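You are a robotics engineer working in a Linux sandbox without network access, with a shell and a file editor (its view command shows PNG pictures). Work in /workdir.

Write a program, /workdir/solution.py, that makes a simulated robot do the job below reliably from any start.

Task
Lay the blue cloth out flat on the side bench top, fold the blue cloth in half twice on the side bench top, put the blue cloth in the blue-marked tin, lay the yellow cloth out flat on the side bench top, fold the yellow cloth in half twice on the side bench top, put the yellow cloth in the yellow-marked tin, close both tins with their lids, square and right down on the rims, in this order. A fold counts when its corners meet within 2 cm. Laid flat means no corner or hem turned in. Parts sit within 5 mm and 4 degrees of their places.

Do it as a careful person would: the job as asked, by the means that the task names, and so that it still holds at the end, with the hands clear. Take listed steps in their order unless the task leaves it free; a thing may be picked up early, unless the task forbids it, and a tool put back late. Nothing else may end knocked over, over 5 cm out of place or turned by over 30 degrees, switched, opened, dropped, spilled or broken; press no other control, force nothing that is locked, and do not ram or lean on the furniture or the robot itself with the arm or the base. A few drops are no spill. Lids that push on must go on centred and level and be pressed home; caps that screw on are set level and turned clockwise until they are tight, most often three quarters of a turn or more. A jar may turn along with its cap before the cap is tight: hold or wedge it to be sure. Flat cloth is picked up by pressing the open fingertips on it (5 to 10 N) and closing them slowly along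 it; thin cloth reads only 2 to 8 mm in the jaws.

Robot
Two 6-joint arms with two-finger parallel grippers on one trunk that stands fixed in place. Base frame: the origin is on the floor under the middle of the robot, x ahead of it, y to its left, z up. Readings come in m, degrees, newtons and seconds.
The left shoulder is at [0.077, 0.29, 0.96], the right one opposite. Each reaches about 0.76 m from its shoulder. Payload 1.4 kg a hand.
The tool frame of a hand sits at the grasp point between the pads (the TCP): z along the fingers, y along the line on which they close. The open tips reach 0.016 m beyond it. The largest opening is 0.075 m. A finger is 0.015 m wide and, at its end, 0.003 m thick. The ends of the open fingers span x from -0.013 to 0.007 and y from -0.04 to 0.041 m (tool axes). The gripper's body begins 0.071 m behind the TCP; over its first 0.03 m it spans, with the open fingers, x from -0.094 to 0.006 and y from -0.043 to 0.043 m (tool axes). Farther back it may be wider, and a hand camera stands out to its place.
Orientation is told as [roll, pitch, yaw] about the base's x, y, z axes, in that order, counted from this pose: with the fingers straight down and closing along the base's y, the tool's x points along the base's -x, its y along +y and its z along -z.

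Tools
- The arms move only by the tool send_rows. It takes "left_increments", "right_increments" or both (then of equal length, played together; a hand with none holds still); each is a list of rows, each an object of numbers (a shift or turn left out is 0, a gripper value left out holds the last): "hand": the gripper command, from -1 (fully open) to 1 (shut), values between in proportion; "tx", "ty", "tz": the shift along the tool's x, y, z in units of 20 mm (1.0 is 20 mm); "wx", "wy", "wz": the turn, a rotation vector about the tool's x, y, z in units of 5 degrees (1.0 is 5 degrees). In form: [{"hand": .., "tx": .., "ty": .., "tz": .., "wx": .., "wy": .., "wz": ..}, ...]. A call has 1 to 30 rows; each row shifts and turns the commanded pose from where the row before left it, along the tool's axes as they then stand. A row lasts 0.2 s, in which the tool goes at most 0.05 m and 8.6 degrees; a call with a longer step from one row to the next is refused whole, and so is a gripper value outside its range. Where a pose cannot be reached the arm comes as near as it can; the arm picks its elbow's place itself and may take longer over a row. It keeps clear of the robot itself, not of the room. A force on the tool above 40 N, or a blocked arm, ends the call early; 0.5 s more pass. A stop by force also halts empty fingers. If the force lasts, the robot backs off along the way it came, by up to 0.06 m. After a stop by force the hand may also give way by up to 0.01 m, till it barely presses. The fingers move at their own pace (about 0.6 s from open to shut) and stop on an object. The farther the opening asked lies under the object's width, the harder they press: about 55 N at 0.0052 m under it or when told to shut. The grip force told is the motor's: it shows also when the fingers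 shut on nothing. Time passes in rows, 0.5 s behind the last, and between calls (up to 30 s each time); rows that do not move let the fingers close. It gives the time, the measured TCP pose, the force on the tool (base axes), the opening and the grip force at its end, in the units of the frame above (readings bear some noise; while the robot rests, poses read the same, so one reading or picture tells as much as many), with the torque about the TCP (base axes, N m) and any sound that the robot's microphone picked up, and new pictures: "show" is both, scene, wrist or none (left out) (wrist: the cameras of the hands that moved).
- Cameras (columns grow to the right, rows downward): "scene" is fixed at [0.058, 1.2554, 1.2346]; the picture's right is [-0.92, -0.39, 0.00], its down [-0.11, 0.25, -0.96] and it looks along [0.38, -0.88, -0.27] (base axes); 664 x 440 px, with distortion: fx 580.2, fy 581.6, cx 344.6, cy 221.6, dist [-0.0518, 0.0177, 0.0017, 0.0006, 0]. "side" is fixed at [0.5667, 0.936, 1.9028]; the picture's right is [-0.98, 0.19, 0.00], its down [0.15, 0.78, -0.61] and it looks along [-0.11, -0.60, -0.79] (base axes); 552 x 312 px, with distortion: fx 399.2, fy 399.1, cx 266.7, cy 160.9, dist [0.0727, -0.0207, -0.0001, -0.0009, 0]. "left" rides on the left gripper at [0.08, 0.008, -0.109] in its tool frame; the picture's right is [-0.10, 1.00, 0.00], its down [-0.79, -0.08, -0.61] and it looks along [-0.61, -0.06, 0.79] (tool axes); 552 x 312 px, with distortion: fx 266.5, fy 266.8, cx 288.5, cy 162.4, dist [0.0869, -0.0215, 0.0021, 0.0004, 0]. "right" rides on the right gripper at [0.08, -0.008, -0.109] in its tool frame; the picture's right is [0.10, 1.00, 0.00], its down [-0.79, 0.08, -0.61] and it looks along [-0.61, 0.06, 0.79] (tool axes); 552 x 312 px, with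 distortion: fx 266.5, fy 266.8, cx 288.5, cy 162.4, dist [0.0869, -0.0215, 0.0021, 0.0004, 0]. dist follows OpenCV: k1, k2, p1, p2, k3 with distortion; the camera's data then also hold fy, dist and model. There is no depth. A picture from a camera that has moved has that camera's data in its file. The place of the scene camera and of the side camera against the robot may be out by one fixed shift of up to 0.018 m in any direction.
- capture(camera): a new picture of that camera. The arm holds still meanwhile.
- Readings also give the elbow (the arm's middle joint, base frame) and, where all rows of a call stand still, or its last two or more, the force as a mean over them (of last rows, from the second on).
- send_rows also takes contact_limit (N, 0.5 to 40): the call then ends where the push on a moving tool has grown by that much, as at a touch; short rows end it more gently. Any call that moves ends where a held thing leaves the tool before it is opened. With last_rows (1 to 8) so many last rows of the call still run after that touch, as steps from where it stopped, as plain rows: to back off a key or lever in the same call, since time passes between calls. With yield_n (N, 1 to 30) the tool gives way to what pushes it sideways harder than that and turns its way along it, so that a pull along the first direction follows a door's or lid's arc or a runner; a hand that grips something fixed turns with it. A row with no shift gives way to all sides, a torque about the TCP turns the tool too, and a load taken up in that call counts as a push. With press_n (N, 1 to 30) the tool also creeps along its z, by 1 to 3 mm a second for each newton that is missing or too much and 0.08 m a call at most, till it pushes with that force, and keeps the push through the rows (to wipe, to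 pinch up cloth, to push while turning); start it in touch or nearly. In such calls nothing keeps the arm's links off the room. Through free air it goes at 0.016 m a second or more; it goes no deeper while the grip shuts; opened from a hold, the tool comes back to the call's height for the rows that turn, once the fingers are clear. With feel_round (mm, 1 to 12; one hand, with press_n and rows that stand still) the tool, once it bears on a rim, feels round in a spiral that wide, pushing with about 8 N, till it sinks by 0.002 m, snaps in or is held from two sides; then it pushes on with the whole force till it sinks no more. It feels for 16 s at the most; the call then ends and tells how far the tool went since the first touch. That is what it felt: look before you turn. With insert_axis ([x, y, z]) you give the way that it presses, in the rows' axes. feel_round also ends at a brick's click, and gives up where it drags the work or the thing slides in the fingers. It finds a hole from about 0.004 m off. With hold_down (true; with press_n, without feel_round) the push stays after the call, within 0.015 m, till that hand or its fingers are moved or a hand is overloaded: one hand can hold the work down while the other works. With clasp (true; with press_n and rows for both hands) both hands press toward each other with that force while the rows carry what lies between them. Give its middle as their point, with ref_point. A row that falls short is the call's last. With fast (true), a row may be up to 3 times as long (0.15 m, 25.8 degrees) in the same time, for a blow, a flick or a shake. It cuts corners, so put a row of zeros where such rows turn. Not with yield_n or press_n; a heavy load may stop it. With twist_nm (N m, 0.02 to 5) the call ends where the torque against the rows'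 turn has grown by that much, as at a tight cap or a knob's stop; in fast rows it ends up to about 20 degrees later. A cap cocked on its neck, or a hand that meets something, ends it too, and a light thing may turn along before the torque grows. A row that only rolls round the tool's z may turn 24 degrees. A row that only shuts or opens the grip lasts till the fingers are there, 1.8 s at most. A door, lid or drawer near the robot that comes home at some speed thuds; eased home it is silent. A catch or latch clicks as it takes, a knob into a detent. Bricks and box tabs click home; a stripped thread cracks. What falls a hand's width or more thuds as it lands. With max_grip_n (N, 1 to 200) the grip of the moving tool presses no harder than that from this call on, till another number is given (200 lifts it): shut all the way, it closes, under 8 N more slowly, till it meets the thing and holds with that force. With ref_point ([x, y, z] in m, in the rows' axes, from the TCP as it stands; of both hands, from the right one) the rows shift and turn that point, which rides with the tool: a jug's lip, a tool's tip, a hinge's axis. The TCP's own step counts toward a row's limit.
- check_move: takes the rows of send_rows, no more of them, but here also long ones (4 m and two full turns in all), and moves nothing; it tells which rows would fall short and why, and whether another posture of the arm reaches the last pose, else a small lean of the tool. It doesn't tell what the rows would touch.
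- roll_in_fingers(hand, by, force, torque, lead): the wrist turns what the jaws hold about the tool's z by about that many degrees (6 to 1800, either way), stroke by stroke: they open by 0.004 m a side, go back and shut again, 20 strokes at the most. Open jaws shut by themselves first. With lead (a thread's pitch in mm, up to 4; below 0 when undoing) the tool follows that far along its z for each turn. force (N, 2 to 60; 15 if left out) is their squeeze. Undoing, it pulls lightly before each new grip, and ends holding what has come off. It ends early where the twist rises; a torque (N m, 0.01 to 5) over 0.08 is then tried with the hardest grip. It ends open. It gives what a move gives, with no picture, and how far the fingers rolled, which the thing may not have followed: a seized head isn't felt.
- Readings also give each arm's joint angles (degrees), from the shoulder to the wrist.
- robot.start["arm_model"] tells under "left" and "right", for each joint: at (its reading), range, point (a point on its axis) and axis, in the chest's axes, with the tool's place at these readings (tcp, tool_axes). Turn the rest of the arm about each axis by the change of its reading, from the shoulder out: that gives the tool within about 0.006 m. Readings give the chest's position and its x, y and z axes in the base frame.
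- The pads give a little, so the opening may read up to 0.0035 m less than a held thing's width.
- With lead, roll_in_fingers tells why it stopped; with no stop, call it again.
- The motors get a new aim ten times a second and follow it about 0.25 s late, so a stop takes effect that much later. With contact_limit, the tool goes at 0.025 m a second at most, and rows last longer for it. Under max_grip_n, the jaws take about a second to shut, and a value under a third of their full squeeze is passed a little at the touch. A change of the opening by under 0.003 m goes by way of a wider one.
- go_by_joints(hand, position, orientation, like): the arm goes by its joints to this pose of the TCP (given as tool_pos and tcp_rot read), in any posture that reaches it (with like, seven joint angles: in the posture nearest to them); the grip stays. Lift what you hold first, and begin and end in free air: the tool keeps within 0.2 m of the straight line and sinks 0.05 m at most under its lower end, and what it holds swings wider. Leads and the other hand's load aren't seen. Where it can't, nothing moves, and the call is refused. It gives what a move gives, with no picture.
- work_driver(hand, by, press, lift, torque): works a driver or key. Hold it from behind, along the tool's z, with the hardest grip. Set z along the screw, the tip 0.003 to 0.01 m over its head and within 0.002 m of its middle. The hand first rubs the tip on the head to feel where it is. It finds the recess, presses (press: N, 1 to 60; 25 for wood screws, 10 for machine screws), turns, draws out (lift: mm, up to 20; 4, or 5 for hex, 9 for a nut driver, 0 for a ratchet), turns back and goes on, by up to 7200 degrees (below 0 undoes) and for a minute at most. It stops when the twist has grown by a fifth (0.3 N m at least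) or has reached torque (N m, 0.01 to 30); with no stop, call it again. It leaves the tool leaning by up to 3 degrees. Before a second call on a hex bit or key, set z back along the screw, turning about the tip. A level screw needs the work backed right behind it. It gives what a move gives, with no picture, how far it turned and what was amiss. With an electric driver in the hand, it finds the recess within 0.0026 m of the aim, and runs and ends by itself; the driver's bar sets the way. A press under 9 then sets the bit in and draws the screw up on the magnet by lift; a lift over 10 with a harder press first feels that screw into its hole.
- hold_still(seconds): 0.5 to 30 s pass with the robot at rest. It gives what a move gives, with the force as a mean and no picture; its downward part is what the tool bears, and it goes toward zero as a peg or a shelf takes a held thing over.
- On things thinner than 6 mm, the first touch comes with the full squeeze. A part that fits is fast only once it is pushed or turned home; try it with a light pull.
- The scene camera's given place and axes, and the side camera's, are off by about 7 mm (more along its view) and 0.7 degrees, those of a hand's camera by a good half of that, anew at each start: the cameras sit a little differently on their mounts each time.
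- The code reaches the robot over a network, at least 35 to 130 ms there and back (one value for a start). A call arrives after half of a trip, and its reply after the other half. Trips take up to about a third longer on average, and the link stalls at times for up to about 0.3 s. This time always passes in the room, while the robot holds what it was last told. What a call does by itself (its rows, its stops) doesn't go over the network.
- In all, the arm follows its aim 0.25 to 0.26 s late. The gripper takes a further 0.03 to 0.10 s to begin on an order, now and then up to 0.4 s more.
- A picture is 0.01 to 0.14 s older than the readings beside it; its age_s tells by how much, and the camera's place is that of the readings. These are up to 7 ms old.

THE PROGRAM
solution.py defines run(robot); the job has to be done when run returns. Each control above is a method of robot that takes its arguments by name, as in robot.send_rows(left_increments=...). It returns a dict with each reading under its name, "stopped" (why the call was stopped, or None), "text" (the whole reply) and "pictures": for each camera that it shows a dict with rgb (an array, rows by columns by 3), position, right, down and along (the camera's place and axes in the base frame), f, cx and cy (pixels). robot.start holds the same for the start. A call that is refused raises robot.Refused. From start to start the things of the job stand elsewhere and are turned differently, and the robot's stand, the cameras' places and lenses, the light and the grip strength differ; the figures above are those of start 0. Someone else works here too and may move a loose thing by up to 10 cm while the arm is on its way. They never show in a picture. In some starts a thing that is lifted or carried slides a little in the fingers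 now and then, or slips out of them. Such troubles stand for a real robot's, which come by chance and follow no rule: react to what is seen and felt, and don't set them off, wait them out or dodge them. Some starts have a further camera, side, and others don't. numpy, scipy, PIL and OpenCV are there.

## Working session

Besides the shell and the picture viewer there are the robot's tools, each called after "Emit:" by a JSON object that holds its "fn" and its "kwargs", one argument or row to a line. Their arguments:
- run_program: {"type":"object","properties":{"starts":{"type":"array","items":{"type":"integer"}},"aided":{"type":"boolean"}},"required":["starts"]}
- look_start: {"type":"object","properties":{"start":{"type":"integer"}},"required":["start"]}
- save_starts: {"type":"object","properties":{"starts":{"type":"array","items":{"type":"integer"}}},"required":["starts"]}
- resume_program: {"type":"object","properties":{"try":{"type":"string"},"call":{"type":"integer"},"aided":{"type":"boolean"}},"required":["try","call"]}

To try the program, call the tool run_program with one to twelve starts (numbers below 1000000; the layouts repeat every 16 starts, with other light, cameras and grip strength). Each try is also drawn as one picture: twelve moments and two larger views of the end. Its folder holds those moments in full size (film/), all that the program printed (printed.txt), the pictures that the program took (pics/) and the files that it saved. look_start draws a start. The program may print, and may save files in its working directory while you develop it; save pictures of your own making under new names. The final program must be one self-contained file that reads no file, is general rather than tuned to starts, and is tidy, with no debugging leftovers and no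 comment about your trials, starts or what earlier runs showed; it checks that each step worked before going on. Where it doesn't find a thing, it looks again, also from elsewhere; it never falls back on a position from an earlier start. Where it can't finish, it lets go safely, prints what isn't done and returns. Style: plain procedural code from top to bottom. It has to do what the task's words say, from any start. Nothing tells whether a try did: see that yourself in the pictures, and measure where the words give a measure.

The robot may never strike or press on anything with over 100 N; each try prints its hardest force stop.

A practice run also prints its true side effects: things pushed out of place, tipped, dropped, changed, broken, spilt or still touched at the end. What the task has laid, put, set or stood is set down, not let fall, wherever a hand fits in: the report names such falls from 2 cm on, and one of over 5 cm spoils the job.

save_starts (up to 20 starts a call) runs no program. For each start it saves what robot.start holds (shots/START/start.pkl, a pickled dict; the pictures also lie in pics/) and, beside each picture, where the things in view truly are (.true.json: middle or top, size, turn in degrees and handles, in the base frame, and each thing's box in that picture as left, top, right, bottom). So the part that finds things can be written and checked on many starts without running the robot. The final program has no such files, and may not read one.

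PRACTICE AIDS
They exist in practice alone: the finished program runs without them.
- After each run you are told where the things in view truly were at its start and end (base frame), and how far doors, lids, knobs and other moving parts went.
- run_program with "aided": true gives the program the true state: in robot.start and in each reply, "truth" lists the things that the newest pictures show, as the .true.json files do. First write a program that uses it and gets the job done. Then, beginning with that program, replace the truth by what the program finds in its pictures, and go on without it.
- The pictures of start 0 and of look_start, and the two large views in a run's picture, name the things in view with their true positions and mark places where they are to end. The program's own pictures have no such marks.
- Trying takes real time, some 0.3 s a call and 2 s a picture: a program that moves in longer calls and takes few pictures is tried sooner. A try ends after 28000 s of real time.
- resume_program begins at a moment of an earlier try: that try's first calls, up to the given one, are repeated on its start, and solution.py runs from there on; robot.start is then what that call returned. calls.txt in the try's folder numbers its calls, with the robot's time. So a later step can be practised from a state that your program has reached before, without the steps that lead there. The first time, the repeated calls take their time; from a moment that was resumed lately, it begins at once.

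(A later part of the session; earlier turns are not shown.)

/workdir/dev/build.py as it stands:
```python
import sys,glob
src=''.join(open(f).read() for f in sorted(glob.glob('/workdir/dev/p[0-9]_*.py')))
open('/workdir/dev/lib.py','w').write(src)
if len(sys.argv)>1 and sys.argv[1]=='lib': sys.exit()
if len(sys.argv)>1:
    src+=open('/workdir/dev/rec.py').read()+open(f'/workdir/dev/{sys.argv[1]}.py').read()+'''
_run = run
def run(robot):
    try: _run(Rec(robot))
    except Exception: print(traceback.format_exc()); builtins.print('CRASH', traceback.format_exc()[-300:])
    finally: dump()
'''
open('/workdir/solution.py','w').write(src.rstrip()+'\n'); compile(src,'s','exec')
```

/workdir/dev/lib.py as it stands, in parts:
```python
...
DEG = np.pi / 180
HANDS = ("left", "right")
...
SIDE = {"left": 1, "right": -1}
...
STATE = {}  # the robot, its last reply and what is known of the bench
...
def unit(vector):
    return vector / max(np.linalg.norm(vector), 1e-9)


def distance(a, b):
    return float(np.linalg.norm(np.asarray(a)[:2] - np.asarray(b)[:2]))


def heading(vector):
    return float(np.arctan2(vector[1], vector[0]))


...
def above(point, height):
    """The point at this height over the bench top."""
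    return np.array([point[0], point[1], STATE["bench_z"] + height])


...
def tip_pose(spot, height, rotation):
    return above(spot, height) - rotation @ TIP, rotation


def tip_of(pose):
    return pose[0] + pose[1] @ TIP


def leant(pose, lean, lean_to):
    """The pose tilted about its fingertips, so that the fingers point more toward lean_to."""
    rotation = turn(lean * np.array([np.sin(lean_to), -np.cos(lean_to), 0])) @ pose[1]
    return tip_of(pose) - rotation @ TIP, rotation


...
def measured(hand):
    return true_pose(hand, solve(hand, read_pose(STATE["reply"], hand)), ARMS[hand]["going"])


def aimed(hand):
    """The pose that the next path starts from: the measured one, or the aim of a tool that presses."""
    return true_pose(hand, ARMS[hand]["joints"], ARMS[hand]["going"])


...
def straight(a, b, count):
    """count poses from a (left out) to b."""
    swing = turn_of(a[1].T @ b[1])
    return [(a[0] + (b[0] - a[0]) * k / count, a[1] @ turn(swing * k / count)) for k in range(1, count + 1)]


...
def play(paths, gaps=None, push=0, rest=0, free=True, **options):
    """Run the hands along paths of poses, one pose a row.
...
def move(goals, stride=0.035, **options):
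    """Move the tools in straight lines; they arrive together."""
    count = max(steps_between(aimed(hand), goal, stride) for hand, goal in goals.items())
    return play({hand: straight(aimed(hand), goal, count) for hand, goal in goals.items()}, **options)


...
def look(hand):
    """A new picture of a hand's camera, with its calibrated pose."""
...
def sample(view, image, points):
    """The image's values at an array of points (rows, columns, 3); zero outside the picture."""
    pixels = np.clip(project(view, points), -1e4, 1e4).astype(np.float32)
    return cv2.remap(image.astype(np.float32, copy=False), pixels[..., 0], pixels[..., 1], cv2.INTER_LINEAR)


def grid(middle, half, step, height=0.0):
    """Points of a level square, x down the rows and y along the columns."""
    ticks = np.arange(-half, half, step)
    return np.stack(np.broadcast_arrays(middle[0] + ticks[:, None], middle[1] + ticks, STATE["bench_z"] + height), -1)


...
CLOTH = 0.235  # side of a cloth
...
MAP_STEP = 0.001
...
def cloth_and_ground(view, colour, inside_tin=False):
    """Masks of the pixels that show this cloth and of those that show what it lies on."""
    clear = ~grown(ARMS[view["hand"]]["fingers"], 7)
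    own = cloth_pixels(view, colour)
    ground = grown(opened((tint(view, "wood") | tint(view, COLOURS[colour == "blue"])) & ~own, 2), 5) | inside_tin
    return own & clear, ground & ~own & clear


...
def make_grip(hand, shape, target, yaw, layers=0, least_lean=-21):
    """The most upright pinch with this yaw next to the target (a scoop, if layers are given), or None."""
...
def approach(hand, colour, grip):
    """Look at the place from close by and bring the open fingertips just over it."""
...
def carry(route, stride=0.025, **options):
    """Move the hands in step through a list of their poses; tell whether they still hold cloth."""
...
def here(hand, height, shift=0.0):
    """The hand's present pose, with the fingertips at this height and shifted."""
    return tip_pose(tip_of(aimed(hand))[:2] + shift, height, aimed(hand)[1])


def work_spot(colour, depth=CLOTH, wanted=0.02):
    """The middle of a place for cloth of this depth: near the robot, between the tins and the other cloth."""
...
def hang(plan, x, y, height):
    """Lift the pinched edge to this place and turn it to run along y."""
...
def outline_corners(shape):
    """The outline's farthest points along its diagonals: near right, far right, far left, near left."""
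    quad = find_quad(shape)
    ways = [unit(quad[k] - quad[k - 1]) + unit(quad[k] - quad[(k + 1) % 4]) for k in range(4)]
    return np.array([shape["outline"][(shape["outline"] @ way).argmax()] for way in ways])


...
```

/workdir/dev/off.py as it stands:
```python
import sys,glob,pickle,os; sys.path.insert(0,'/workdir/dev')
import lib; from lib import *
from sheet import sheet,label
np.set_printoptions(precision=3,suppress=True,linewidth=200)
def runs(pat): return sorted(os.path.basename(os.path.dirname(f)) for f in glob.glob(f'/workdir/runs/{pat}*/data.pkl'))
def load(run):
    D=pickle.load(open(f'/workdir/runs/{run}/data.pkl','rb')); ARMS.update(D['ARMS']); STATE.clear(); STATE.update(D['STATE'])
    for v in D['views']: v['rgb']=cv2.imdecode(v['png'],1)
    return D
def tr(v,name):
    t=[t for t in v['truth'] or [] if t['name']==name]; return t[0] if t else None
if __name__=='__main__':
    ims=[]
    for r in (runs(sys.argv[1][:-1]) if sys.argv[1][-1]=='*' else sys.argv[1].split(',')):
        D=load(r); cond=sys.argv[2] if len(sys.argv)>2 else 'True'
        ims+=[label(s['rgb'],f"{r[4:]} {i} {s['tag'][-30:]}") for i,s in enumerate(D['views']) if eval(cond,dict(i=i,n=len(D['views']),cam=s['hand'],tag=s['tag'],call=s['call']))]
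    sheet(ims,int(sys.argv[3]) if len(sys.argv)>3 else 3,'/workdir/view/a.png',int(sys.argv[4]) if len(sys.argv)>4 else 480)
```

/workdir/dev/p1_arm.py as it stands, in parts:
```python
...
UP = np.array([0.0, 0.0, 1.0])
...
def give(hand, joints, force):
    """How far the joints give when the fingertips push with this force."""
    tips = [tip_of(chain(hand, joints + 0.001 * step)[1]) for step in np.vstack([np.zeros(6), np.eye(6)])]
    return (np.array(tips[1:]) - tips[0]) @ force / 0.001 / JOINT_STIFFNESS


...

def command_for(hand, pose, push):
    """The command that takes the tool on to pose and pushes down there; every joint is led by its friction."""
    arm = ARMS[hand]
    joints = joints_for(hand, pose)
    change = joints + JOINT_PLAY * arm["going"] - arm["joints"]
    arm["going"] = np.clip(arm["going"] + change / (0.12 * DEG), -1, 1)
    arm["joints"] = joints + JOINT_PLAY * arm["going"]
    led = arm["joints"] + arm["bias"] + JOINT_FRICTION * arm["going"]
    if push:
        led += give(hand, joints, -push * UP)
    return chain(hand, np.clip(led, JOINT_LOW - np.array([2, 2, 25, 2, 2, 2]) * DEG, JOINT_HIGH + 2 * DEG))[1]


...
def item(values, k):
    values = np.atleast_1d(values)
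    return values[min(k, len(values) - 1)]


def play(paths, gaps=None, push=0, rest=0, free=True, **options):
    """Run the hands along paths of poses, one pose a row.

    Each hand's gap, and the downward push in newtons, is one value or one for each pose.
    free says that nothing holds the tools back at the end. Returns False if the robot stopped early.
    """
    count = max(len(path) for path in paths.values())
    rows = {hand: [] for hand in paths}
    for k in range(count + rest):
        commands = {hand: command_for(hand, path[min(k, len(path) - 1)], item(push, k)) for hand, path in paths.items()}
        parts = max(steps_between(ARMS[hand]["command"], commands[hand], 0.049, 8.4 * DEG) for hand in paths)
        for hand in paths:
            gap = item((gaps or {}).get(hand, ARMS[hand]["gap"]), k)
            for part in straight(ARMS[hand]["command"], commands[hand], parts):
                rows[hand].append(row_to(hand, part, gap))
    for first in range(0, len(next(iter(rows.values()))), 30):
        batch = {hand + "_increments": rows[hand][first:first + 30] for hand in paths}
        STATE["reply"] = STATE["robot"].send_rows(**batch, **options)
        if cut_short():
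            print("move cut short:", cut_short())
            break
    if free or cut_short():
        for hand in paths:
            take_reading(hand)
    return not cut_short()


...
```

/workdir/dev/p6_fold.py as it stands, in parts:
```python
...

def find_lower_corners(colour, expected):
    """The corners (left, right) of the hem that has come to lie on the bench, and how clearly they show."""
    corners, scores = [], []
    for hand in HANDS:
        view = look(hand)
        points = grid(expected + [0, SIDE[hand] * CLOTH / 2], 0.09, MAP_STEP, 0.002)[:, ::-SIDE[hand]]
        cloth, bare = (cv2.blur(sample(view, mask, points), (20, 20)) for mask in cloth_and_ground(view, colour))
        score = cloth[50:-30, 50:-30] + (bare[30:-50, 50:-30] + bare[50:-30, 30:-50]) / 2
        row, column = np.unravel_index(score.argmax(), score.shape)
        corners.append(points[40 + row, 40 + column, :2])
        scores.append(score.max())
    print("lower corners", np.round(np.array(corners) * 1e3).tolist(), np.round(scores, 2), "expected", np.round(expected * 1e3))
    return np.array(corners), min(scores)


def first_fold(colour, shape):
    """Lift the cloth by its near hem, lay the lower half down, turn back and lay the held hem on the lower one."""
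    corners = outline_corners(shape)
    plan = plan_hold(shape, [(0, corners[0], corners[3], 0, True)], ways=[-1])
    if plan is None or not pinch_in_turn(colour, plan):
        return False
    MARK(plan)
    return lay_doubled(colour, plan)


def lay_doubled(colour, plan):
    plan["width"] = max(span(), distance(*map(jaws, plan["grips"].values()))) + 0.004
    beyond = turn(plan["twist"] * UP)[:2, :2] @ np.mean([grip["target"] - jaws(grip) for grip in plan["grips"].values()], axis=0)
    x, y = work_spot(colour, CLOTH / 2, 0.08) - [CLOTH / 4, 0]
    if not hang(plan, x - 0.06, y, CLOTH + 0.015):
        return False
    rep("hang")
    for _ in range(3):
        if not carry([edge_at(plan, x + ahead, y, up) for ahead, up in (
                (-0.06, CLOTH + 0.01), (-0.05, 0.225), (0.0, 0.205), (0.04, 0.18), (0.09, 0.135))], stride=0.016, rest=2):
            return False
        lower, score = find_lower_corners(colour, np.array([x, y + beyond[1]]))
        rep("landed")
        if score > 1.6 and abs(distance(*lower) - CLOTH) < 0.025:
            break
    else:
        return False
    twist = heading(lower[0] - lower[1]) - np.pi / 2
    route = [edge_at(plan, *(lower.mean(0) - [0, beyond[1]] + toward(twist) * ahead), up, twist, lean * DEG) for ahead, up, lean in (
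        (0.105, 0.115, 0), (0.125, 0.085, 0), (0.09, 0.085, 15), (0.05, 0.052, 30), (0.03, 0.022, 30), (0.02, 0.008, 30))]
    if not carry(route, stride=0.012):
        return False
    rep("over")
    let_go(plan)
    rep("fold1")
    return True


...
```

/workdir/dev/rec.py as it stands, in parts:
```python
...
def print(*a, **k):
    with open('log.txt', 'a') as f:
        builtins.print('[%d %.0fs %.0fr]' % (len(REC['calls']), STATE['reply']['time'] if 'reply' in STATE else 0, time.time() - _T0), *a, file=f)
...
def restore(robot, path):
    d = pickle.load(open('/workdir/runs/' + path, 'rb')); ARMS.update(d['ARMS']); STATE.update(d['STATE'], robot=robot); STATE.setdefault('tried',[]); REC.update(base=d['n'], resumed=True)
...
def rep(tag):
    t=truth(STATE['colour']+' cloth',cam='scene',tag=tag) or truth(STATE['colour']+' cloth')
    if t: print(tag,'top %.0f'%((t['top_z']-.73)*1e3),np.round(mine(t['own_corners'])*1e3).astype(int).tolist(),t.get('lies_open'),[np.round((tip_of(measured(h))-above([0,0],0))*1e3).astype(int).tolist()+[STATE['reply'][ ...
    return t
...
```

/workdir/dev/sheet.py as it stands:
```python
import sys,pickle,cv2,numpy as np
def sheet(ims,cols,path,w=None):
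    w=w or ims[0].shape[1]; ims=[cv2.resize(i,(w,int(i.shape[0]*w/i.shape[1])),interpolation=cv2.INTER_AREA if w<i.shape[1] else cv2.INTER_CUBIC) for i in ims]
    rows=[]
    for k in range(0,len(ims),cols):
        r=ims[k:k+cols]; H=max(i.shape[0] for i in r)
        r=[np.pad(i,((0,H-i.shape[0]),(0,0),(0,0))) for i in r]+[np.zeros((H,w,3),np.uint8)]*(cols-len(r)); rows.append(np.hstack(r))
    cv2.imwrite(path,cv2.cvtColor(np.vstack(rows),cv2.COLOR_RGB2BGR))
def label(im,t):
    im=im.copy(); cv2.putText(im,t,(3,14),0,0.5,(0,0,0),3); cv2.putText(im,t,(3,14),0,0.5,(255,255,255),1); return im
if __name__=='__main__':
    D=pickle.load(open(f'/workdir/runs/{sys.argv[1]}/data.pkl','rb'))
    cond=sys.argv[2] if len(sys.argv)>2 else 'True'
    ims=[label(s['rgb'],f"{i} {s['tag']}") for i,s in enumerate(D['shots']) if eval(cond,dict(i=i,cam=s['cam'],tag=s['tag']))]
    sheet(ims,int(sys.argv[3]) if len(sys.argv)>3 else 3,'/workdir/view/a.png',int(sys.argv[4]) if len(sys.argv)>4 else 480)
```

View /workdir/view/a.png

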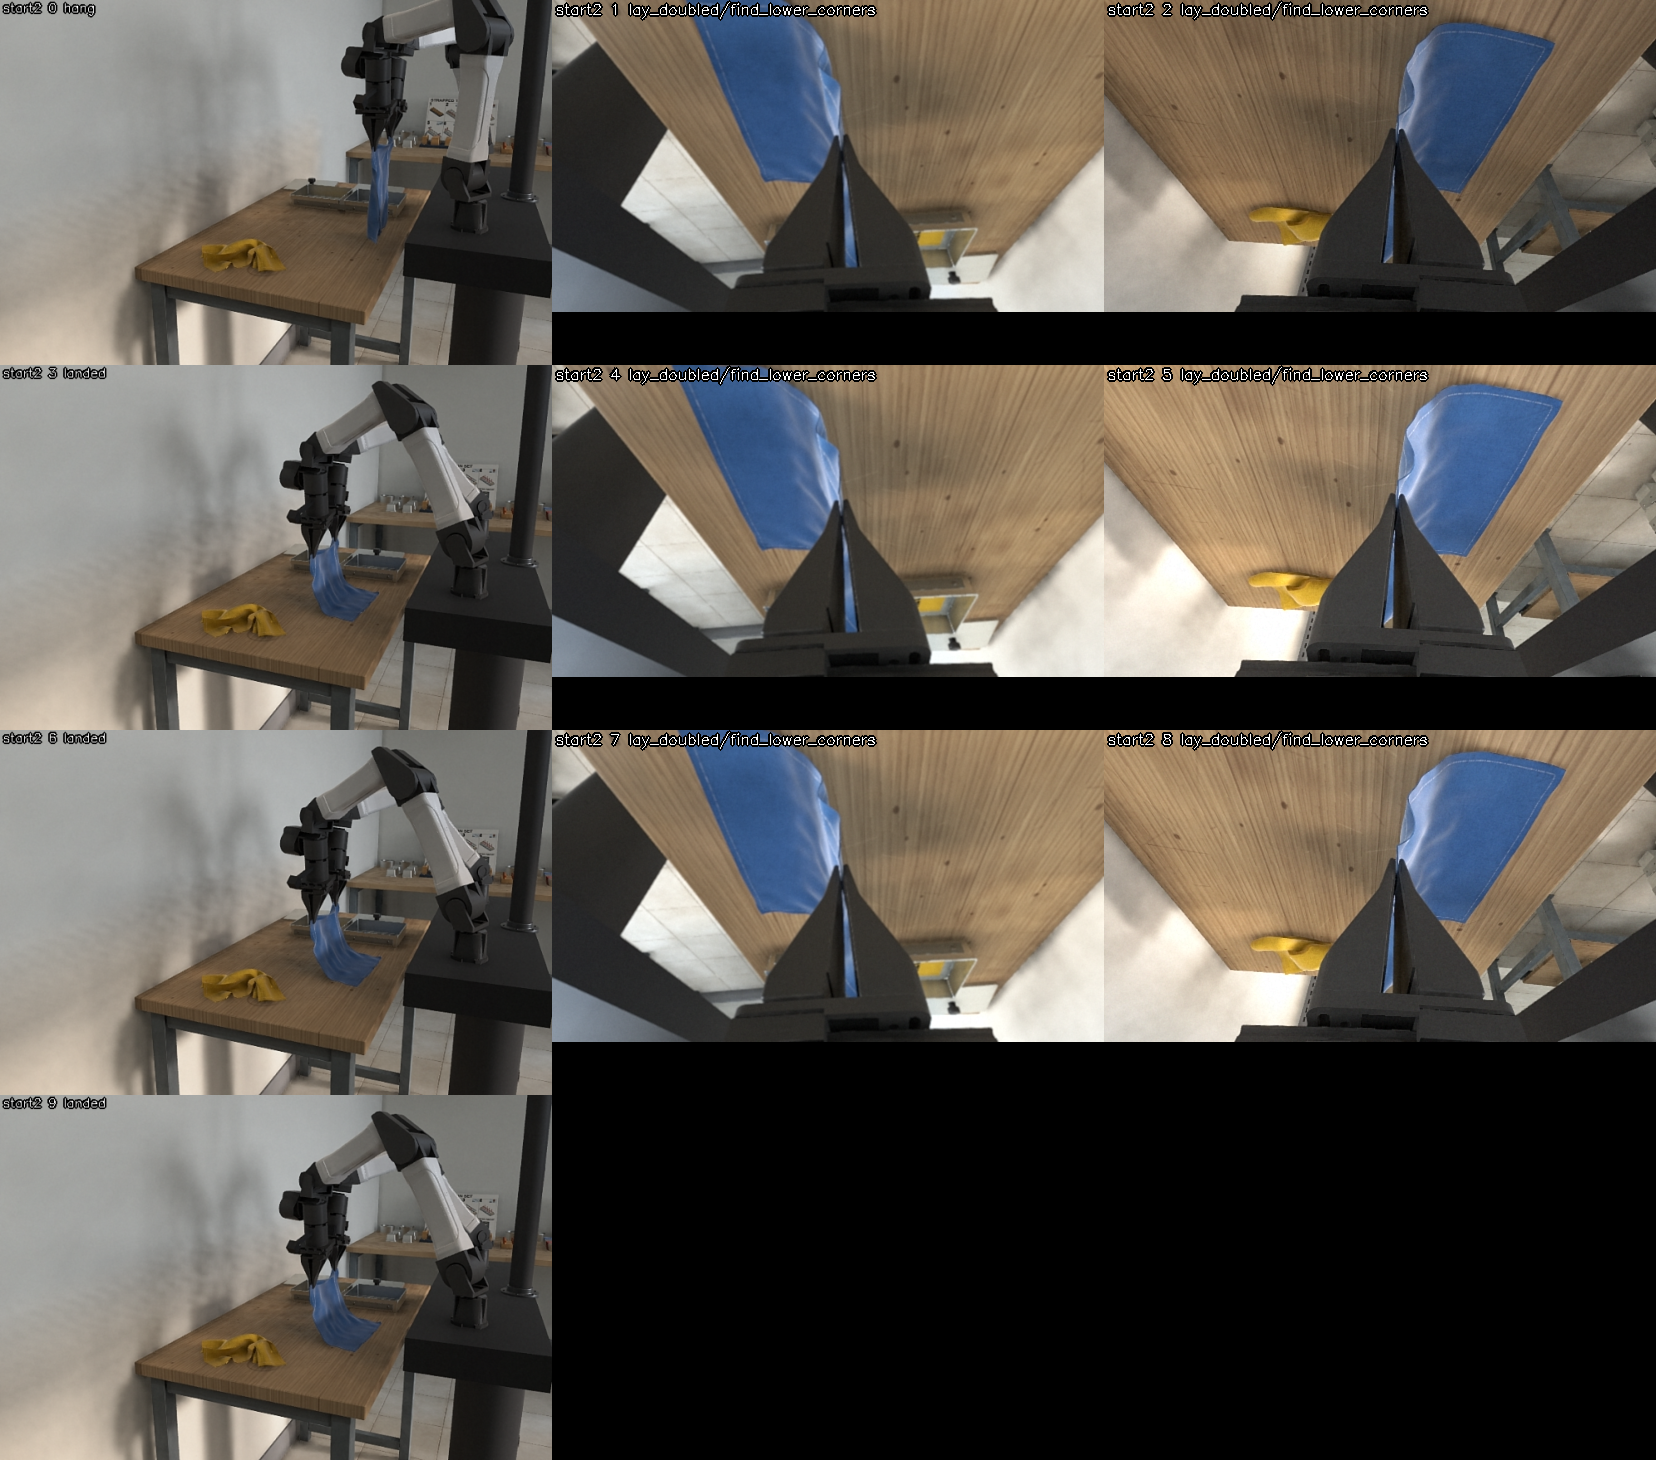

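```bash
cd /workdir; python3 - <<'E'
import re
s=open('dev/p6_fold.py').read()
a=s.index('def find_lower_corners'); b=s.index('def first_fold')
s=s[:a]+'''def find_lower_corners(colour, expected):
    """The corners (left, right) of the hem that has come to lie on the bench, and how clearly they show."""
    views, corners, scores = [look(hand) for hand in HANDS], [], []
    for hand in HANDS:
        points = grid(expected + [0, SIDE[hand] * CLOTH / 2], 0.09, MAP_STEP, 0.002)[:, ::-SIDE[hand]]
        seen = np.sum([[sample(view, mask, points) * (3 if view["hand"] == hand else 1) for mask in cloth_and_ground(view, colour)]
                       for view in views], axis=0)
        cloth, bare = (cv2.blur(part / np.maximum(seen.sum(0), 1), (20, 20)) for part in seen)
        score = cloth[50:-30, 50:-30] + (bare[30:-50, 50:-30] + bare[50:-30, 30:-50]) / 2
        row, column = np.unravel_index(score.argmax(), score.shape)
        corners.append(points[40 + row, 40 + column, :2])
        scores.append(score.max())
    print("lower corners", np.round(np.array(corners) * 1e3).tolist(), np.round(scores, 2), "expected", np.round(expected * 1e3))
    return np.array(corners), min(scores)


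'''+s[b:]
s=s.replace('''    x, y = work_spot(colour, CLOTH / 2, 0.08) - [CLOTH / 4, 0]
    if not hang(plan, x - 0.06, y, CLOTH + 0.015):''','''    x, y = work_spot(colour, CLOTH / 2, 0.08) - [CLOTH / 4, 0]
    if not hang(plan, x - 0.025, y, CLOTH + 0.015):''')
s=s.replace('(-0.06, CLOTH + 0.01), (-0.05, 0.225), (0.0, 0.205), (0.04, 0.18), (0.09, 0.135)','(-0.025, CLOTH + 0.01), (-0.015, 0.225), (0.035, 0.205), (0.075, 0.18), (0.125, 0.135)')
open('dev/p6_fold.py','w').write(s)
E
python3 dev/build.py x_fold
```

```text
(no output)
```

Emit:
{"fn": "resume_program", "kwargs": {
  "try": "034_start2",
  "call": 217,
  "aided": true
}}

```text
start 2: the program ran to its end; ended at 591 s after 131 calls; force stops 0; side effects: none; picture: runs/036_start2/film.png
truly, at the start (base frame, m): blue cloth middle [0.307, 0.226, 0.745], its own corners [[0.269, 0.335, 0.731], [0.321, 0.257, 0.731], [0.359, 0.08, 0.731], [0.24, 0.247, 0.733]], 42% lying open; side bench top top [0.484, -0.04, 0.73], turned -90.0 degrees; blue-marked tin top [0.354, -0.22, 0.733], turned -90.0 degrees; yellow cloth middle [0.537, 0.342, 0.744], its own corners [[0.426, 0.349, 0.731], [0.479, 0.336, 0.731], [0.64, 0.364, 0.731], [0.564, 0.425, 0.731]], 31% lying open; yellow-marked tin top [0.536, -0.22, 0.733], turned -90.0 degrees; square tin lid middle [0.396, -0.425, 0.747], turned -178.0 degrees; square tin lid middle [0.645, -0.42, 0.747], turned 7.0 degrees; strapped tin pair middle [0.445, -0.22, 0.75], turned -90.0 degrees
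truly, at the end (base frame, m): blue cloth middle [0.419, 0.12, 0.736], its own corners [[0.391, 0.194, 0.731], [0.322, 0.111, 0.731], [0.432, 0.218, 0.744], [0.388, 0.182, 0.732]], 33% lying open; side bench top top [0.484, -0.04, 0.73], turned -90.0 degrees; blue-marked tin top [0.354, -0.22, 0.733], turned -90.0 degrees; yellow cloth middle [0.537, 0.342, 0.744], its own corners [[0.426, 0.349, 0.731], [0.479, 0.336, 0.731], [0.64, 0.364, 0.731], [0.564, 0.425, 0.731]], 31% lying open; yellow-marked tin top [0.536, -0.22, 0.733], turned -90.0 degrees; square tin lid middle [0.396, -0.425, 0.747], turned -178.0 degrees; square tin lid middle [0.645, -0.42, 0.747], turned 7.0 degrees; strapped tin pair middle [0.445, -0.22, 0.75], turned -90.0 degrees
```

```bash
cd /workdir; R=$(ls runs|tail -1); dev/L $R . 220; python3 dev/off.py $R "cam!='scene' or tag in ('over','hang','in')" 4 420
```

```text
== 036_start2
[2] hang top 264 [[283, 211, 36], [304, -12, 24], [309, -39, 259], [308, 194, 246]] 0.11 [[312, 175, 248, 0.0018], [313, -17, 247, 0.0016]]
[5] lower corners [[344.0, 212.0], [332.0, -20.0]] [1.77 1.95] expected [336 80.]
[6] landed top 157 [[340, 218, 1], [335, -22, 5], [457, -40, 151], [456, 195, 134]] 0.51 [[459, 177, 134, 0.0018], [460, -16, 137, 0.0016]]
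[8] over top 23 [[329, 219, 1], [342, -20, 2], [338, -25, 12], [357, 209, 1]] 0.51 [[359, 192, 6, 0.0018], [350, -4, 6, 0.0016]]
[12] fold1 top 16 [[328, 219, 1], [341, -19, 3], [336, -26, 3], [346, 210, 2]] 0.52 []
[23] [[340.0, -27.0], [456.0, -26.0], [447.0, 217.0], [333.0, 214.0]]
[32] pinch left [ 0.39 -0.03] yaw 1 lean 9 corner 2 off 25 F 7 gap 1.8
[35] left behind: cloth 0.81 bare 0.19 gap 1.8
[36] lifted top 85 [[329, 211, 1], [344, -28, 5], [361, 35, 85], [345, 197, 2]] 0.47 [[389, 17, 55, 0.0018]]
[45] pinch left [ 0.39 -0.03] yaw 1 lean 9 corner 2 off 35 F 9 gap 1.8
[48] left behind: cloth 0.80 bare 0.20 gap 1.8
[49] lifted top 78 [[330, 205, 1], [346, -33, 5], [350, 20, 78], [343, 189, 2]] 0.47 [[390, 13, 51, 0.0018]]
[60] pinch left [ 0.39 -0.03] yaw 1 lean 9 corner 2 off 38 F 7 gap 8.8
[63] left behind: cloth 0.45 bare 0.55 gap 8.6
[64] lifted top 66 [[326, 197, 1], [348, -30, 6], [361, -7, 53], [341, 181, 3]] 0.48 [[393, 9, 48, 0.0086]]
[66] over top 28 [[326, 197, 1], [321, 59, 1], [352, 207, 21], [341, 182, 2]] 0.33 [[384, 209, 8, 0.0083]]
[69] fold2 top 28 [[326, 197, 1], [322, 60, 1], [349, 232, 16], [341, 182, 2]] 0.34 []
[79] [[317.0, 50.0], [453.0, 93.0], [445.0, 198.0], [353.0, 228.0]]
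[90] pinch right [0.34 0.15] yaw 79 lean 18 corner 3 off 35 F 12 gap 2.6
[93] left behind: cloth 0.71 bare 0.19 gap 2.6
[94] lifted top 66 [[361, 182, 50], [324, 128, 32], [350, 214, 19], [366, 172, 51]] 0.27 [[378, 138, 46, 0.0026]]
[105] pinch right [0.34 0.15] yaw 79 lean 18 corner 0 off 34 F 11 gap 2.6
[108] left behind: cloth 0.93 bare 0.00 gap 2.3
[109] lifted top 78 [[376, 174, 52], [349, 131, 40], [371, 210, 15], [379, 170, 54]] 0.24 [[397, 134, 49, 0.0023]]
[120] pinch right [0.34 0.15] yaw 79 lean 18 corner 1 off 34 F 11 gap 2.3
[123] left behind: cloth 0.91 bare 0.03 gap 2.3
[124] lifted top 65 [[382, 197, 1], [368, 144, 31], [416, 219, 14], [378, 178, 2]] 0.28 [[407, 134, 47, 0.0023]]
[127] False
```

View /workdir/view/a.png

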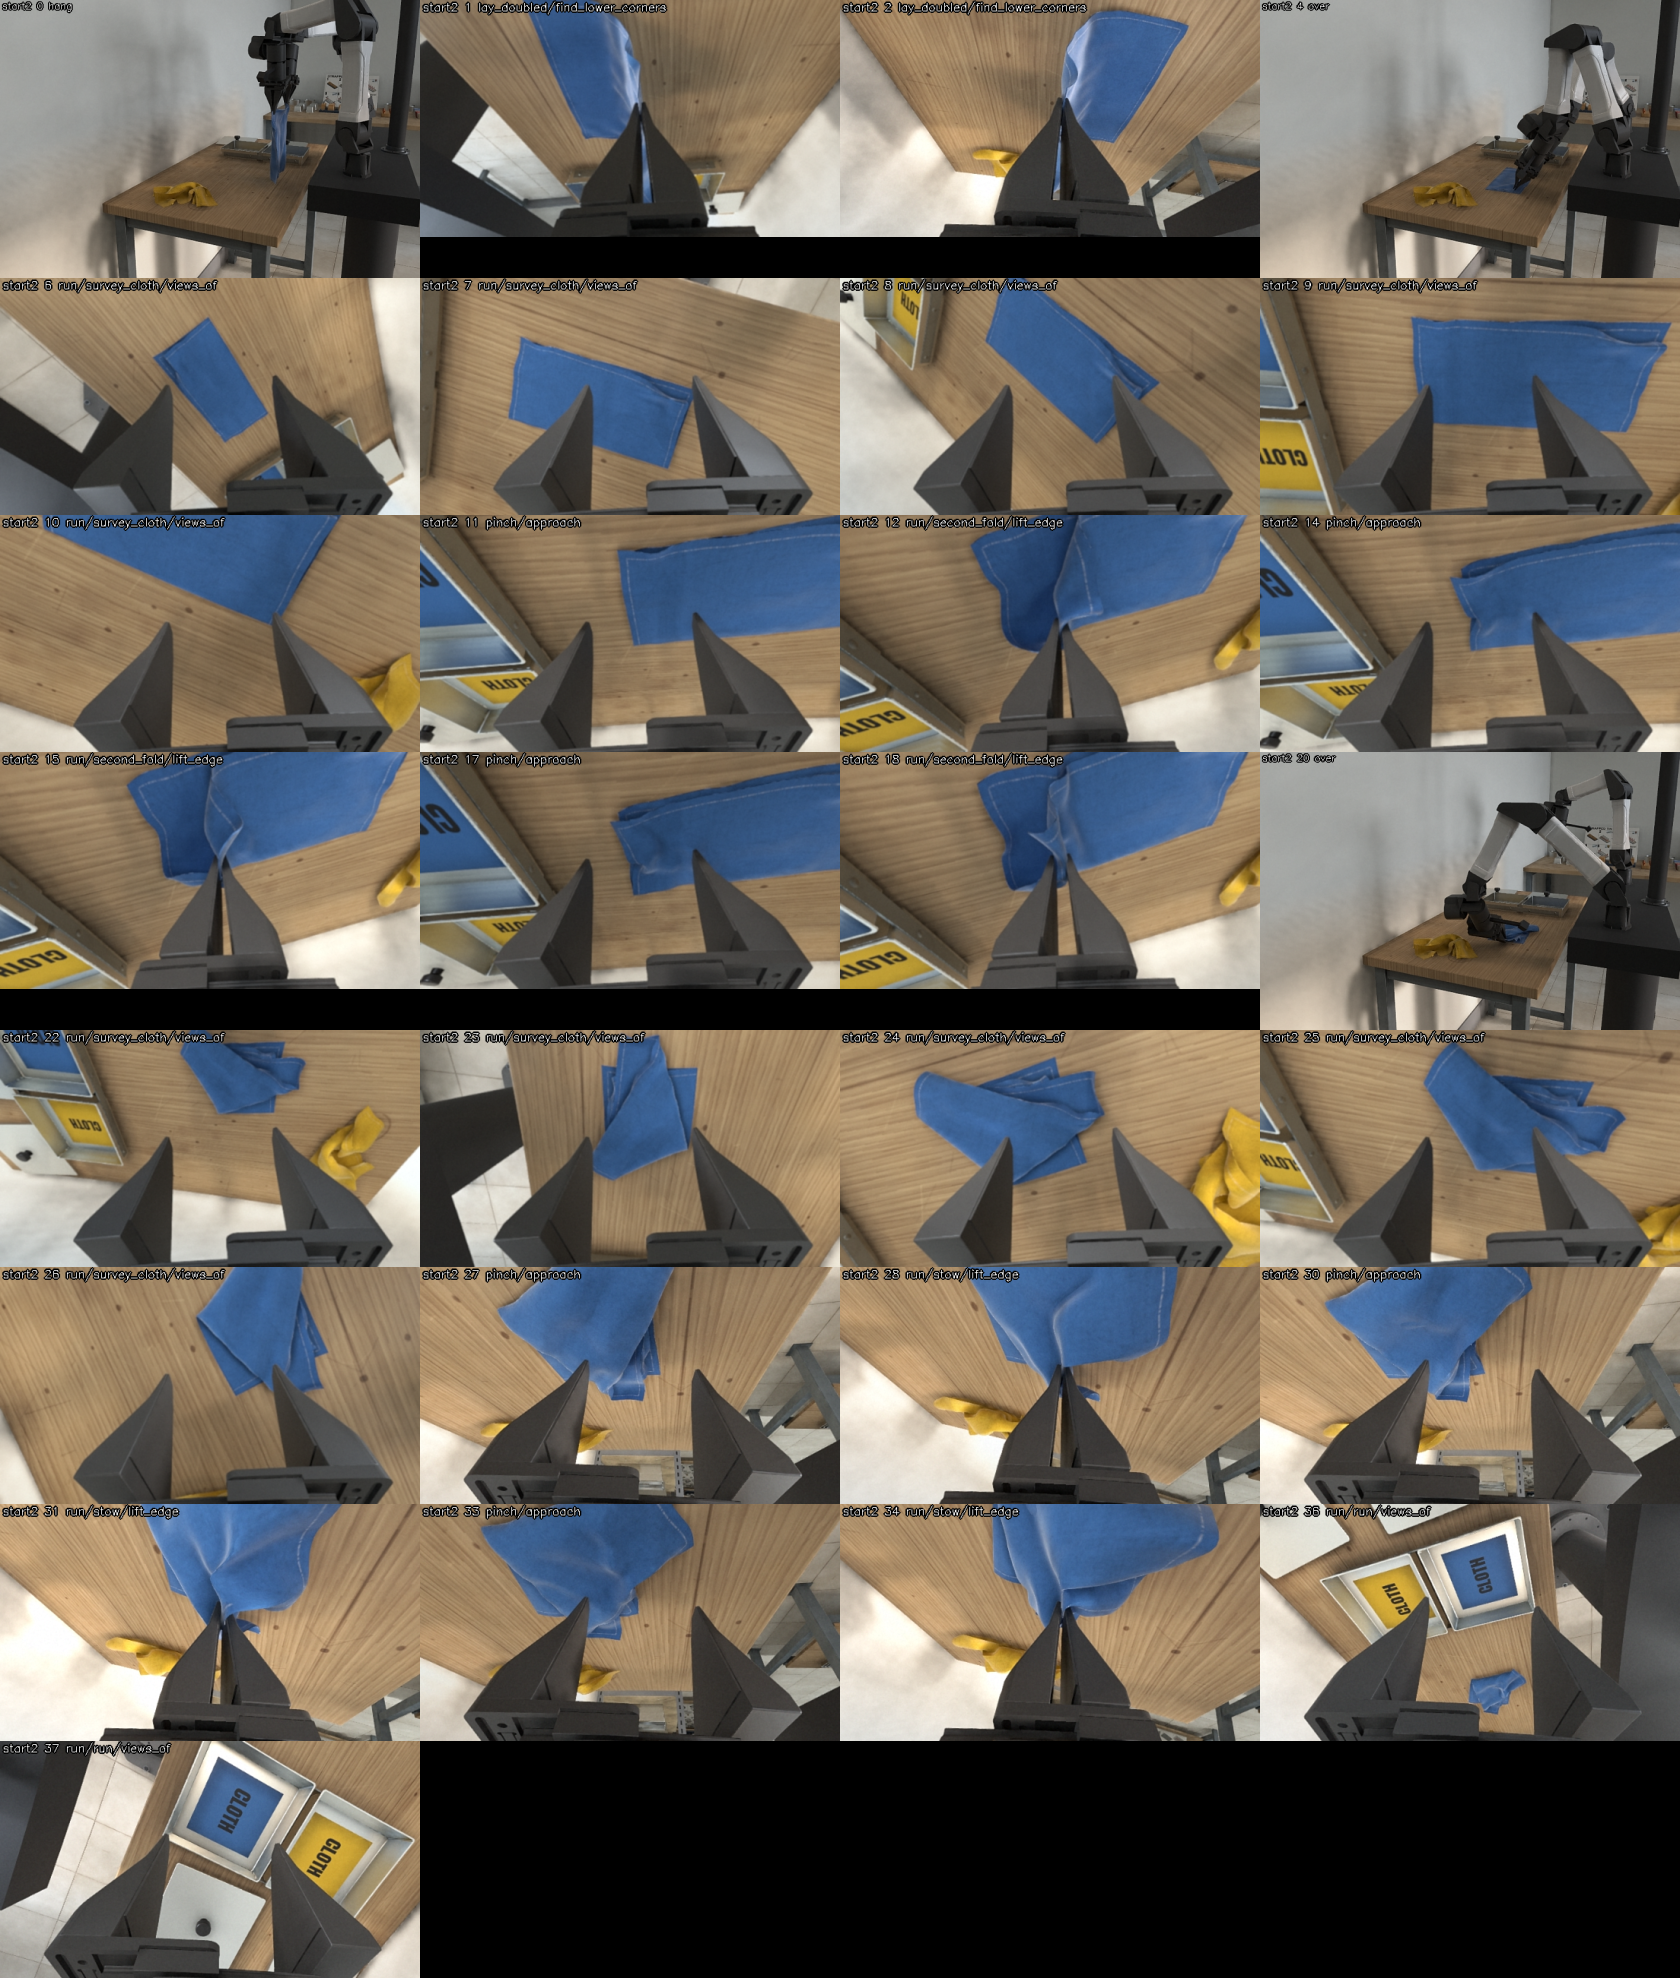

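```bash
cd /workdir
ls runs/036_start2/*.pkl; cat dev/crop.py; cat >> dev/rec.py <<'E'
def variant():
    import fcntl
    with open('/workdir/dev/queue.txt','r+') as f:
        fcntl.flock(f,fcntl.LOCK_EX); L=f.read().splitlines(); f.seek(0); f.truncate(); f.write('\n'.join(L[1:]))
    print('VARIANT',L[0]); return eval('dict(%s)'%L[0])
def fingers(hand,origin,inward):
    p=measured(hand); r=STATE['reply']; g=r[hand+'_finger_gap']; y=p[1][:,1]*np.sign(p[1][:2,1]@inward); t=tip_of(p)-above(origin,0)
    o,i=t-y*g/2,t+y*g/2; F=np.array(r[hand+'_contact_force']); T=np.array(r[hand+'_ft_torque'])
    return 'gap %.1f tilt %.1f outer %.0f,%.1f inner %.0f,%.1f F %.0f,%.0f T %.2f'%(g*1e3,np.arcsin(y[2])/DEG,o[:2]@inward*1e3,o[2]*1e3,i[:2]@inward*1e3,i[2]*1e3,F[:2]@inward,F[2],T[:2]@[inward[1],-inward[0]])
E
cat > dev/x_sc.py <<'E'

def run(robot):
    restore(robot,'036_start2/mark_241.pkl'); colour='blue'; V=variant(); shape=STATE['shape']; hand='left'
    c=outline_corners(shape); first,last=c[0],c[1]
    grip=make_grip(hand,shape,0.55*first+0.45*last,heading(last-first),2)
    approach(hand,colour,grip); outer,inner=grip['bite']; inward=unit(inner-outer); edge=outer+inward*0.012; G=distance(outer,inner)
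    def pose(part,h=0):
        gap=G*(1-part); tilt=min(np.arctan2(0.0023,gap)+V['tilt']*DEG,V.get('top',15)*DEG)
        return leant(tip_pose(inner+(outer-inner)*(1-part)/2,h+np.sin(tilt)*gap/2,grip['rotation']),tilt,heading(inward))
    push=V['push']
    play({hand:straight(aimed(hand),pose(0),5)+[pose(0)]*2},push=[0,0,0,0,0,push/2,push],free=False); print(fingers(hand,edge,inward))
    parts=np.linspace(0,1,11)[1:].reshape(5,2)
    for ps in parts:
        ps=ps.repeat(2); play({hand:[pose(p) for p in ps]},{hand:G*(1-ps)},push=push,free=False,rest=1); print(fingers(hand,edge,inward)); look(hand,'s')
    move({hand:here(hand,0.012)},stride=0.005,rest=2); carry([{hand:here(hand,0.05,inward*0.02)}],stride=0.012,rest=2); look(hand,'s'); rep('lifted')
E
printf 'tilt=0,push=9\ntilt=4,push=9\ntilt=9,push=9,top=20\n' > dev/queue.txt; python3 dev/build.py x_sc
```

```text
runs/036_start2/data.pkl
runs/036_start2/mark_241.pkl
runs/036_start2/mark_297.pkl
from off import *
ims=[]
for r in runs(sys.argv[1]):
    D=load(r)
    for i,v in enumerate(D['views']):
        if eval(sys.argv[2],dict(i=i,tag=v['tag'],cam=v['hand'])):
            c,w=project(v,tip_of(v['tool'])).astype(int); h=int(sys.argv[5]) if len(sys.argv)>5 else 80
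            ims.append(label(cv2.resize(np.clip(v['rgb'][max(w-h,0):w+h,c-h:c+h]*1.5,0,255).astype(np.uint8),(320,320),interpolation=cv2.INTER_CUBIC),r[9:]+' '+v['tag'][-20:]))
sheet(ims,int(sys.argv[3]),'/workdir/view/a.png',int(sys.argv[4]))
```

Emit:
{"fn": "resume_program", "kwargs": {
  "try": "036_start2",
  "call": 241,
  "aided": true
}}

```text
start 2: the program ran to its end; ended at 439 s after 20 calls; force stops 0; side effects: blue polisher is still touched; picture: runs/037_start2/film.png
truly, at the start (base frame, m): blue cloth middle [0.307, 0.226, 0.745], its own corners [[0.269, 0.335, 0.731], [0.321, 0.257, 0.731], [0.359, 0.08, 0.731], [0.24, 0.247, 0.733]], 42% lying open; side bench top top [0.484, -0.04, 0.73], turned -90.0 degrees; blue-marked tin top [0.354, -0.22, 0.733], turned -90.0 degrees; yellow cloth middle [0.537, 0.342, 0.744], its own corners [[0.426, 0.349, 0.731], [0.479, 0.336, 0.731], [0.64, 0.364, 0.731], [0.564, 0.425, 0.731]], 31% lying open; yellow-marked tin top [0.536, -0.22, 0.733], turned -90.0 degrees; square tin lid middle [0.396, -0.425, 0.747], turned -178.0 degrees; square tin lid middle [0.645, -0.42, 0.747], turned 7.0 degrees; strapped tin pair middle [0.445, -0.22, 0.75], turned -90.0 degrees
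truly, at the end (base frame, m): blue cloth middle [0.401, 0.094, 0.737], its own corners [[0.336, 0.211, 0.731], [0.356, -0.023, 0.733], [0.36, -0.002, 0.784], [0.351, 0.198, 0.732]], 48% lying open; side bench top top [0.484, -0.04, 0.73], turned -90.0 degrees; blue-marked tin top [0.354, -0.22, 0.733], turned -90.0 degrees; yellow cloth middle [0.537, 0.342, 0.744], its own corners [[0.426, 0.349, 0.731], [0.479, 0.336, 0.731], [0.64, 0.364, 0.731], [0.564, 0.425, 0.731]], 31% lying open; yellow-marked tin top [0.536, -0.22, 0.733], turned -90.0 degrees; square tin lid middle [0.396, -0.425, 0.747], turned -178.0 degrees; square tin lid middle [0.645, -0.42, 0.747], turned 7.0 degrees; strapped tin pair middle [0.445, -0.22, 0.75], turned -90.0 degrees
```

Emit:
{"fn": "resume_program", "kwargs": {
  "try": "036_start2",
  "call": 241,
  "aided": true
}}

```text
start 2: the program ran to its end; ended at 437 s after 20 calls; force stops 0; side effects: blue polisher is still touched; picture: runs/038_start2/film.png
truly, at the start (base frame, m): blue cloth middle [0.307, 0.226, 0.745], its own corners [[0.269, 0.335, 0.731], [0.321, 0.257, 0.731], [0.359, 0.08, 0.731], [0.24, 0.247, 0.733]], 42% lying open; side bench top top [0.484, -0.04, 0.73], turned -90.0 degrees; blue-marked tin top [0.354, -0.22, 0.733], turned -90.0 degrees; yellow cloth middle [0.537, 0.342, 0.744], its own corners [[0.426, 0.349, 0.731], [0.479, 0.336, 0.731], [0.64, 0.364, 0.731], [0.564, 0.425, 0.731]], 31% lying open; yellow-marked tin top [0.536, -0.22, 0.733], turned -90.0 degrees; square tin lid middle [0.396, -0.425, 0.747], turned -178.0 degrees; square tin lid middle [0.645, -0.42, 0.747], turned 7.0 degrees; strapped tin pair middle [0.445, -0.22, 0.75], turned -90.0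 degrees
truly, at the end (base frame, m): blue cloth middle [0.4, 0.095, 0.736], its own corners [[0.338, 0.215, 0.731], [0.352, -0.022, 0.734], [0.361, -0.01, 0.78], [0.355, 0.204, 0.732]], 49% lying open; side bench top top [0.484, -0.04, 0.73], turned -90.0 degrees; blue-marked tin top [0.354, -0.22, 0.733], turned -90.0 degrees; yellow cloth middle [0.537, 0.342, 0.744], its own corners [[0.426, 0.349, 0.731], [0.479, 0.336, 0.731], [0.64, 0.364, 0.731], [0.564, 0.425, 0.731]], 31% lying open; yellow-marked tin top [0.536, -0.22, 0.733], turned -90.0 degrees; square tin lid middle [0.396, -0.425, 0.747], turned -178.0 degrees; square tin lid middle [0.645, -0.42, 0.747], turned 7.0 degrees; strapped tin pair middle [0.445, -0.22, 0.75], turned -90.0 degrees
```

Emit:
{"fn": "resume_program", "kwargs": {
  "try": "036_start2",
  "call": 241,
  "aided": true
}}

```text
start 2: the program ran to its end; ended at 439 s after 21 calls; force stops 0; side effects: none; picture: runs/039_start2/film.png
truly, at the start (base frame, m): blue cloth middle [0.307, 0.226, 0.745], its own corners [[0.269, 0.335, 0.731], [0.321, 0.257, 0.731], [0.359, 0.08, 0.731], [0.24, 0.247, 0.733]], 42% lying open; side bench top top [0.484, -0.04, 0.73], turned -90.0 degrees; blue-marked tin top [0.354, -0.22, 0.733], turned -90.0 degrees; yellow cloth middle [0.537, 0.342, 0.744], its own corners [[0.426, 0.349, 0.731], [0.479, 0.336, 0.731], [0.64, 0.364, 0.731], [0.564, 0.425, 0.731]], 31% lying open; yellow-marked tin top [0.536, -0.22, 0.733], turned -90.0 degrees; square tin lid middle [0.396, -0.425, 0.747], turned -178.0 degrees; square tin lid middle [0.645, -0.42, 0.747], turned 7.0 degrees; strapped tin pair middle [0.445, -0.22, 0.75], turned -90.0 degrees
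truly, at the end (base frame, m): blue cloth middle [0.398, 0.096, 0.733], its own corners [[0.338, 0.217, 0.731], [0.347, -0.017, 0.733], [0.35, -0.027, 0.731], [0.356, 0.207, 0.732]], 49% lying open; side bench top top [0.484, -0.04, 0.73], turned -90.0 degrees; blue-marked tin top [0.354, -0.22, 0.733], turned -90.0 degrees; yellow cloth middle [0.537, 0.342, 0.744], its own corners [[0.426, 0.349, 0.731], [0.479, 0.336, 0.731], [0.64, 0.364, 0.731], [0.564, 0.425, 0.731]], 31% lying open; yellow-marked tin top [0.536, -0.22, 0.733], turned -90.0 degrees; square tin lid middle [0.396, -0.425, 0.747], turned -178.0 degrees; square tin lid middle [0.645, -0.42, 0.747], turned 7.0 degrees; strapped tin pair middle [0.445, -0.22, 0.75], turned -90.0 degrees
```

```bash
cd /workdir; for R in $(ls runs|tail -3); do dev/L $R . 220; done
```

```text
== 037_start2
[0] VARIANT tilt=0,push=9
[6] gap 42.9 tilt 3.1 outer -11,-1.5 inner 32,0.8 F -0,12 T -0.24
[7] gap 35.1 tilt 2.2 outer -10,-1.4 inner 25,-0.1 F -2,10 T 0.00
[9] gap 24.7 tilt 3.7 outer -0,-1.3 inner 25,0.3 F 1,9 T -0.15
[11] gap 20.3 tilt 6.8 outer 5,-1.2 inner 25,1.2 F 0,12 T -0.14
[13] gap 7.0 tilt 12.0 outer 9,-0.9 inner 16,0.5 F 1,9 T -0.03
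[15] gap 1.8 tilt 12.6 outer 15,-0.2 inner 17,0.2 F -3,8 T 0.00
[20] lifted top 63 [[326, 214, 1], [347, -20, 3], [351, 1, 54], [342, 201, 2]] 0.48 [[387, 21, 49, 0.0018]]
== 038_start2
[0] VARIANT tilt=4,push=9
[6] gap 42.9 tilt 6.5 outer -15,-1.3 inner 28,3.6 F 2,9 T -0.22
[7] gap 34.6 tilt 6.1 outer -12,-1.3 inner 22,2.4 F -2,10 T -0.17
[9] gap 26.0 tilt 6.0 outer -10,-1.4 inner 16,1.4 F 1,9 T -0.18
[11] gap 16.9 tilt 7.6 outer -5,-1.2 inner 11,1.0 F 1,10 T -0.14
[13] gap 8.3 tilt 9.9 outer -2,-1.0 inner 6,0.5 F -0,9 T -0.06
[15] gap 2.3 tilt 11.7 outer 10,0.3 inner 13,0.7 F -5,8 T 0.08
[20] lifted top 55 [[328, 218, 1], [343, -19, 4], [352, -7, 50], [345, 207, 2]] 0.49 [[389, 18, 47, 0.0016]]
== 039_start2
[0] VARIANT tilt=9,push=9,top=20
[7] gap 42.9 tilt 11.3 outer -17,-0.7 inner 25,7.7 F 3,8 T -0.20
[8] gap 34.6 tilt 11.1 outer -14,-1.2 inner 19,5.5 F -3,10 T -0.20
[10] gap 25.5 tilt 10.9 outer -12,-1.2 inner 13,3.6 F -2,10 T -0.15
[12] gap 16.6 tilt 12.6 outer -7,-1.0 inner 9,2.6 F 2,9 T -0.16
[14] gap 9.6 tilt 15.0 outer -4,-1.1 inner 5,1.4 F 0,9 T -0.10
[16] gap 0.0 tilt 17.0 outer 13,-1.3 inner 13,-1.3 F -5,8 T 0.02
[21] lifted top 23 [[328, 220, 1], [338, -14, 3], [341, -24, 1], [346, 210, 2]] 0.49 [[390, 18, 53, 0.0]]
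```

```bash
cd /workdir
python3 - <<'E'
s=open('dev/p1_arm.py').read()
s=s.replace('''def command_for(hand, pose, push):
    """The command that takes the tool on to pose and pushes down there; every joint is led by its friction."""''','''def command_for(hand, pose, force):
    """The command that takes the tool on to pose and pushes with the force there; every joint is led by its friction."""''')
s=s.replace('''    if push:
        led += give(hand, joints, -push * UP)''','''    if force.any():
        led += give(hand, joints, force)''')
s=s.replace('def play(paths, gaps=None, push=0, rest=0, free=True, **options):','def play(paths, gaps=None, push=0, slants=None, rest=0, free=True, **options):')
s=s.replace('''    Each hand's gap, and the downward push in newtons, is one value or one for each pose.
''','''    Each hand's gap, and the downward push in newtons, is one value or one for each pose.
    A hand's slant is the sideways force (x, y) for each newton of push.
''')
s=s.replace('''        commands = {hand: command_for(hand, path[min(k, len(path) - 1)], item(push, k)) for hand, path in paths.items()}''','''        commands = {hand: command_for(hand, path[min(k, len(path) - 1)], item(push, k) * np.r_[(slants or {}).get(hand, [0, 0]), -1])
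                    for hand, path in paths.items()}''')
open('dev/p1_arm.py','w').write(s)
s=open('dev/x_sc.py').read()
s=s.replace("push=push,free=False,rest=1)","push=push,slants={hand:inward*V['side']/push},free=False,rest=1)")
open('dev/x_sc.py','w').write(s)
E
printf 'tilt=2,push=2,side=4\ntilt=-1.5,push=9,side=2\ntilt=0,push=9,side=6\n' > dev/queue.txt; python3 dev/build.py x_sc
```

```text
(no output)
```

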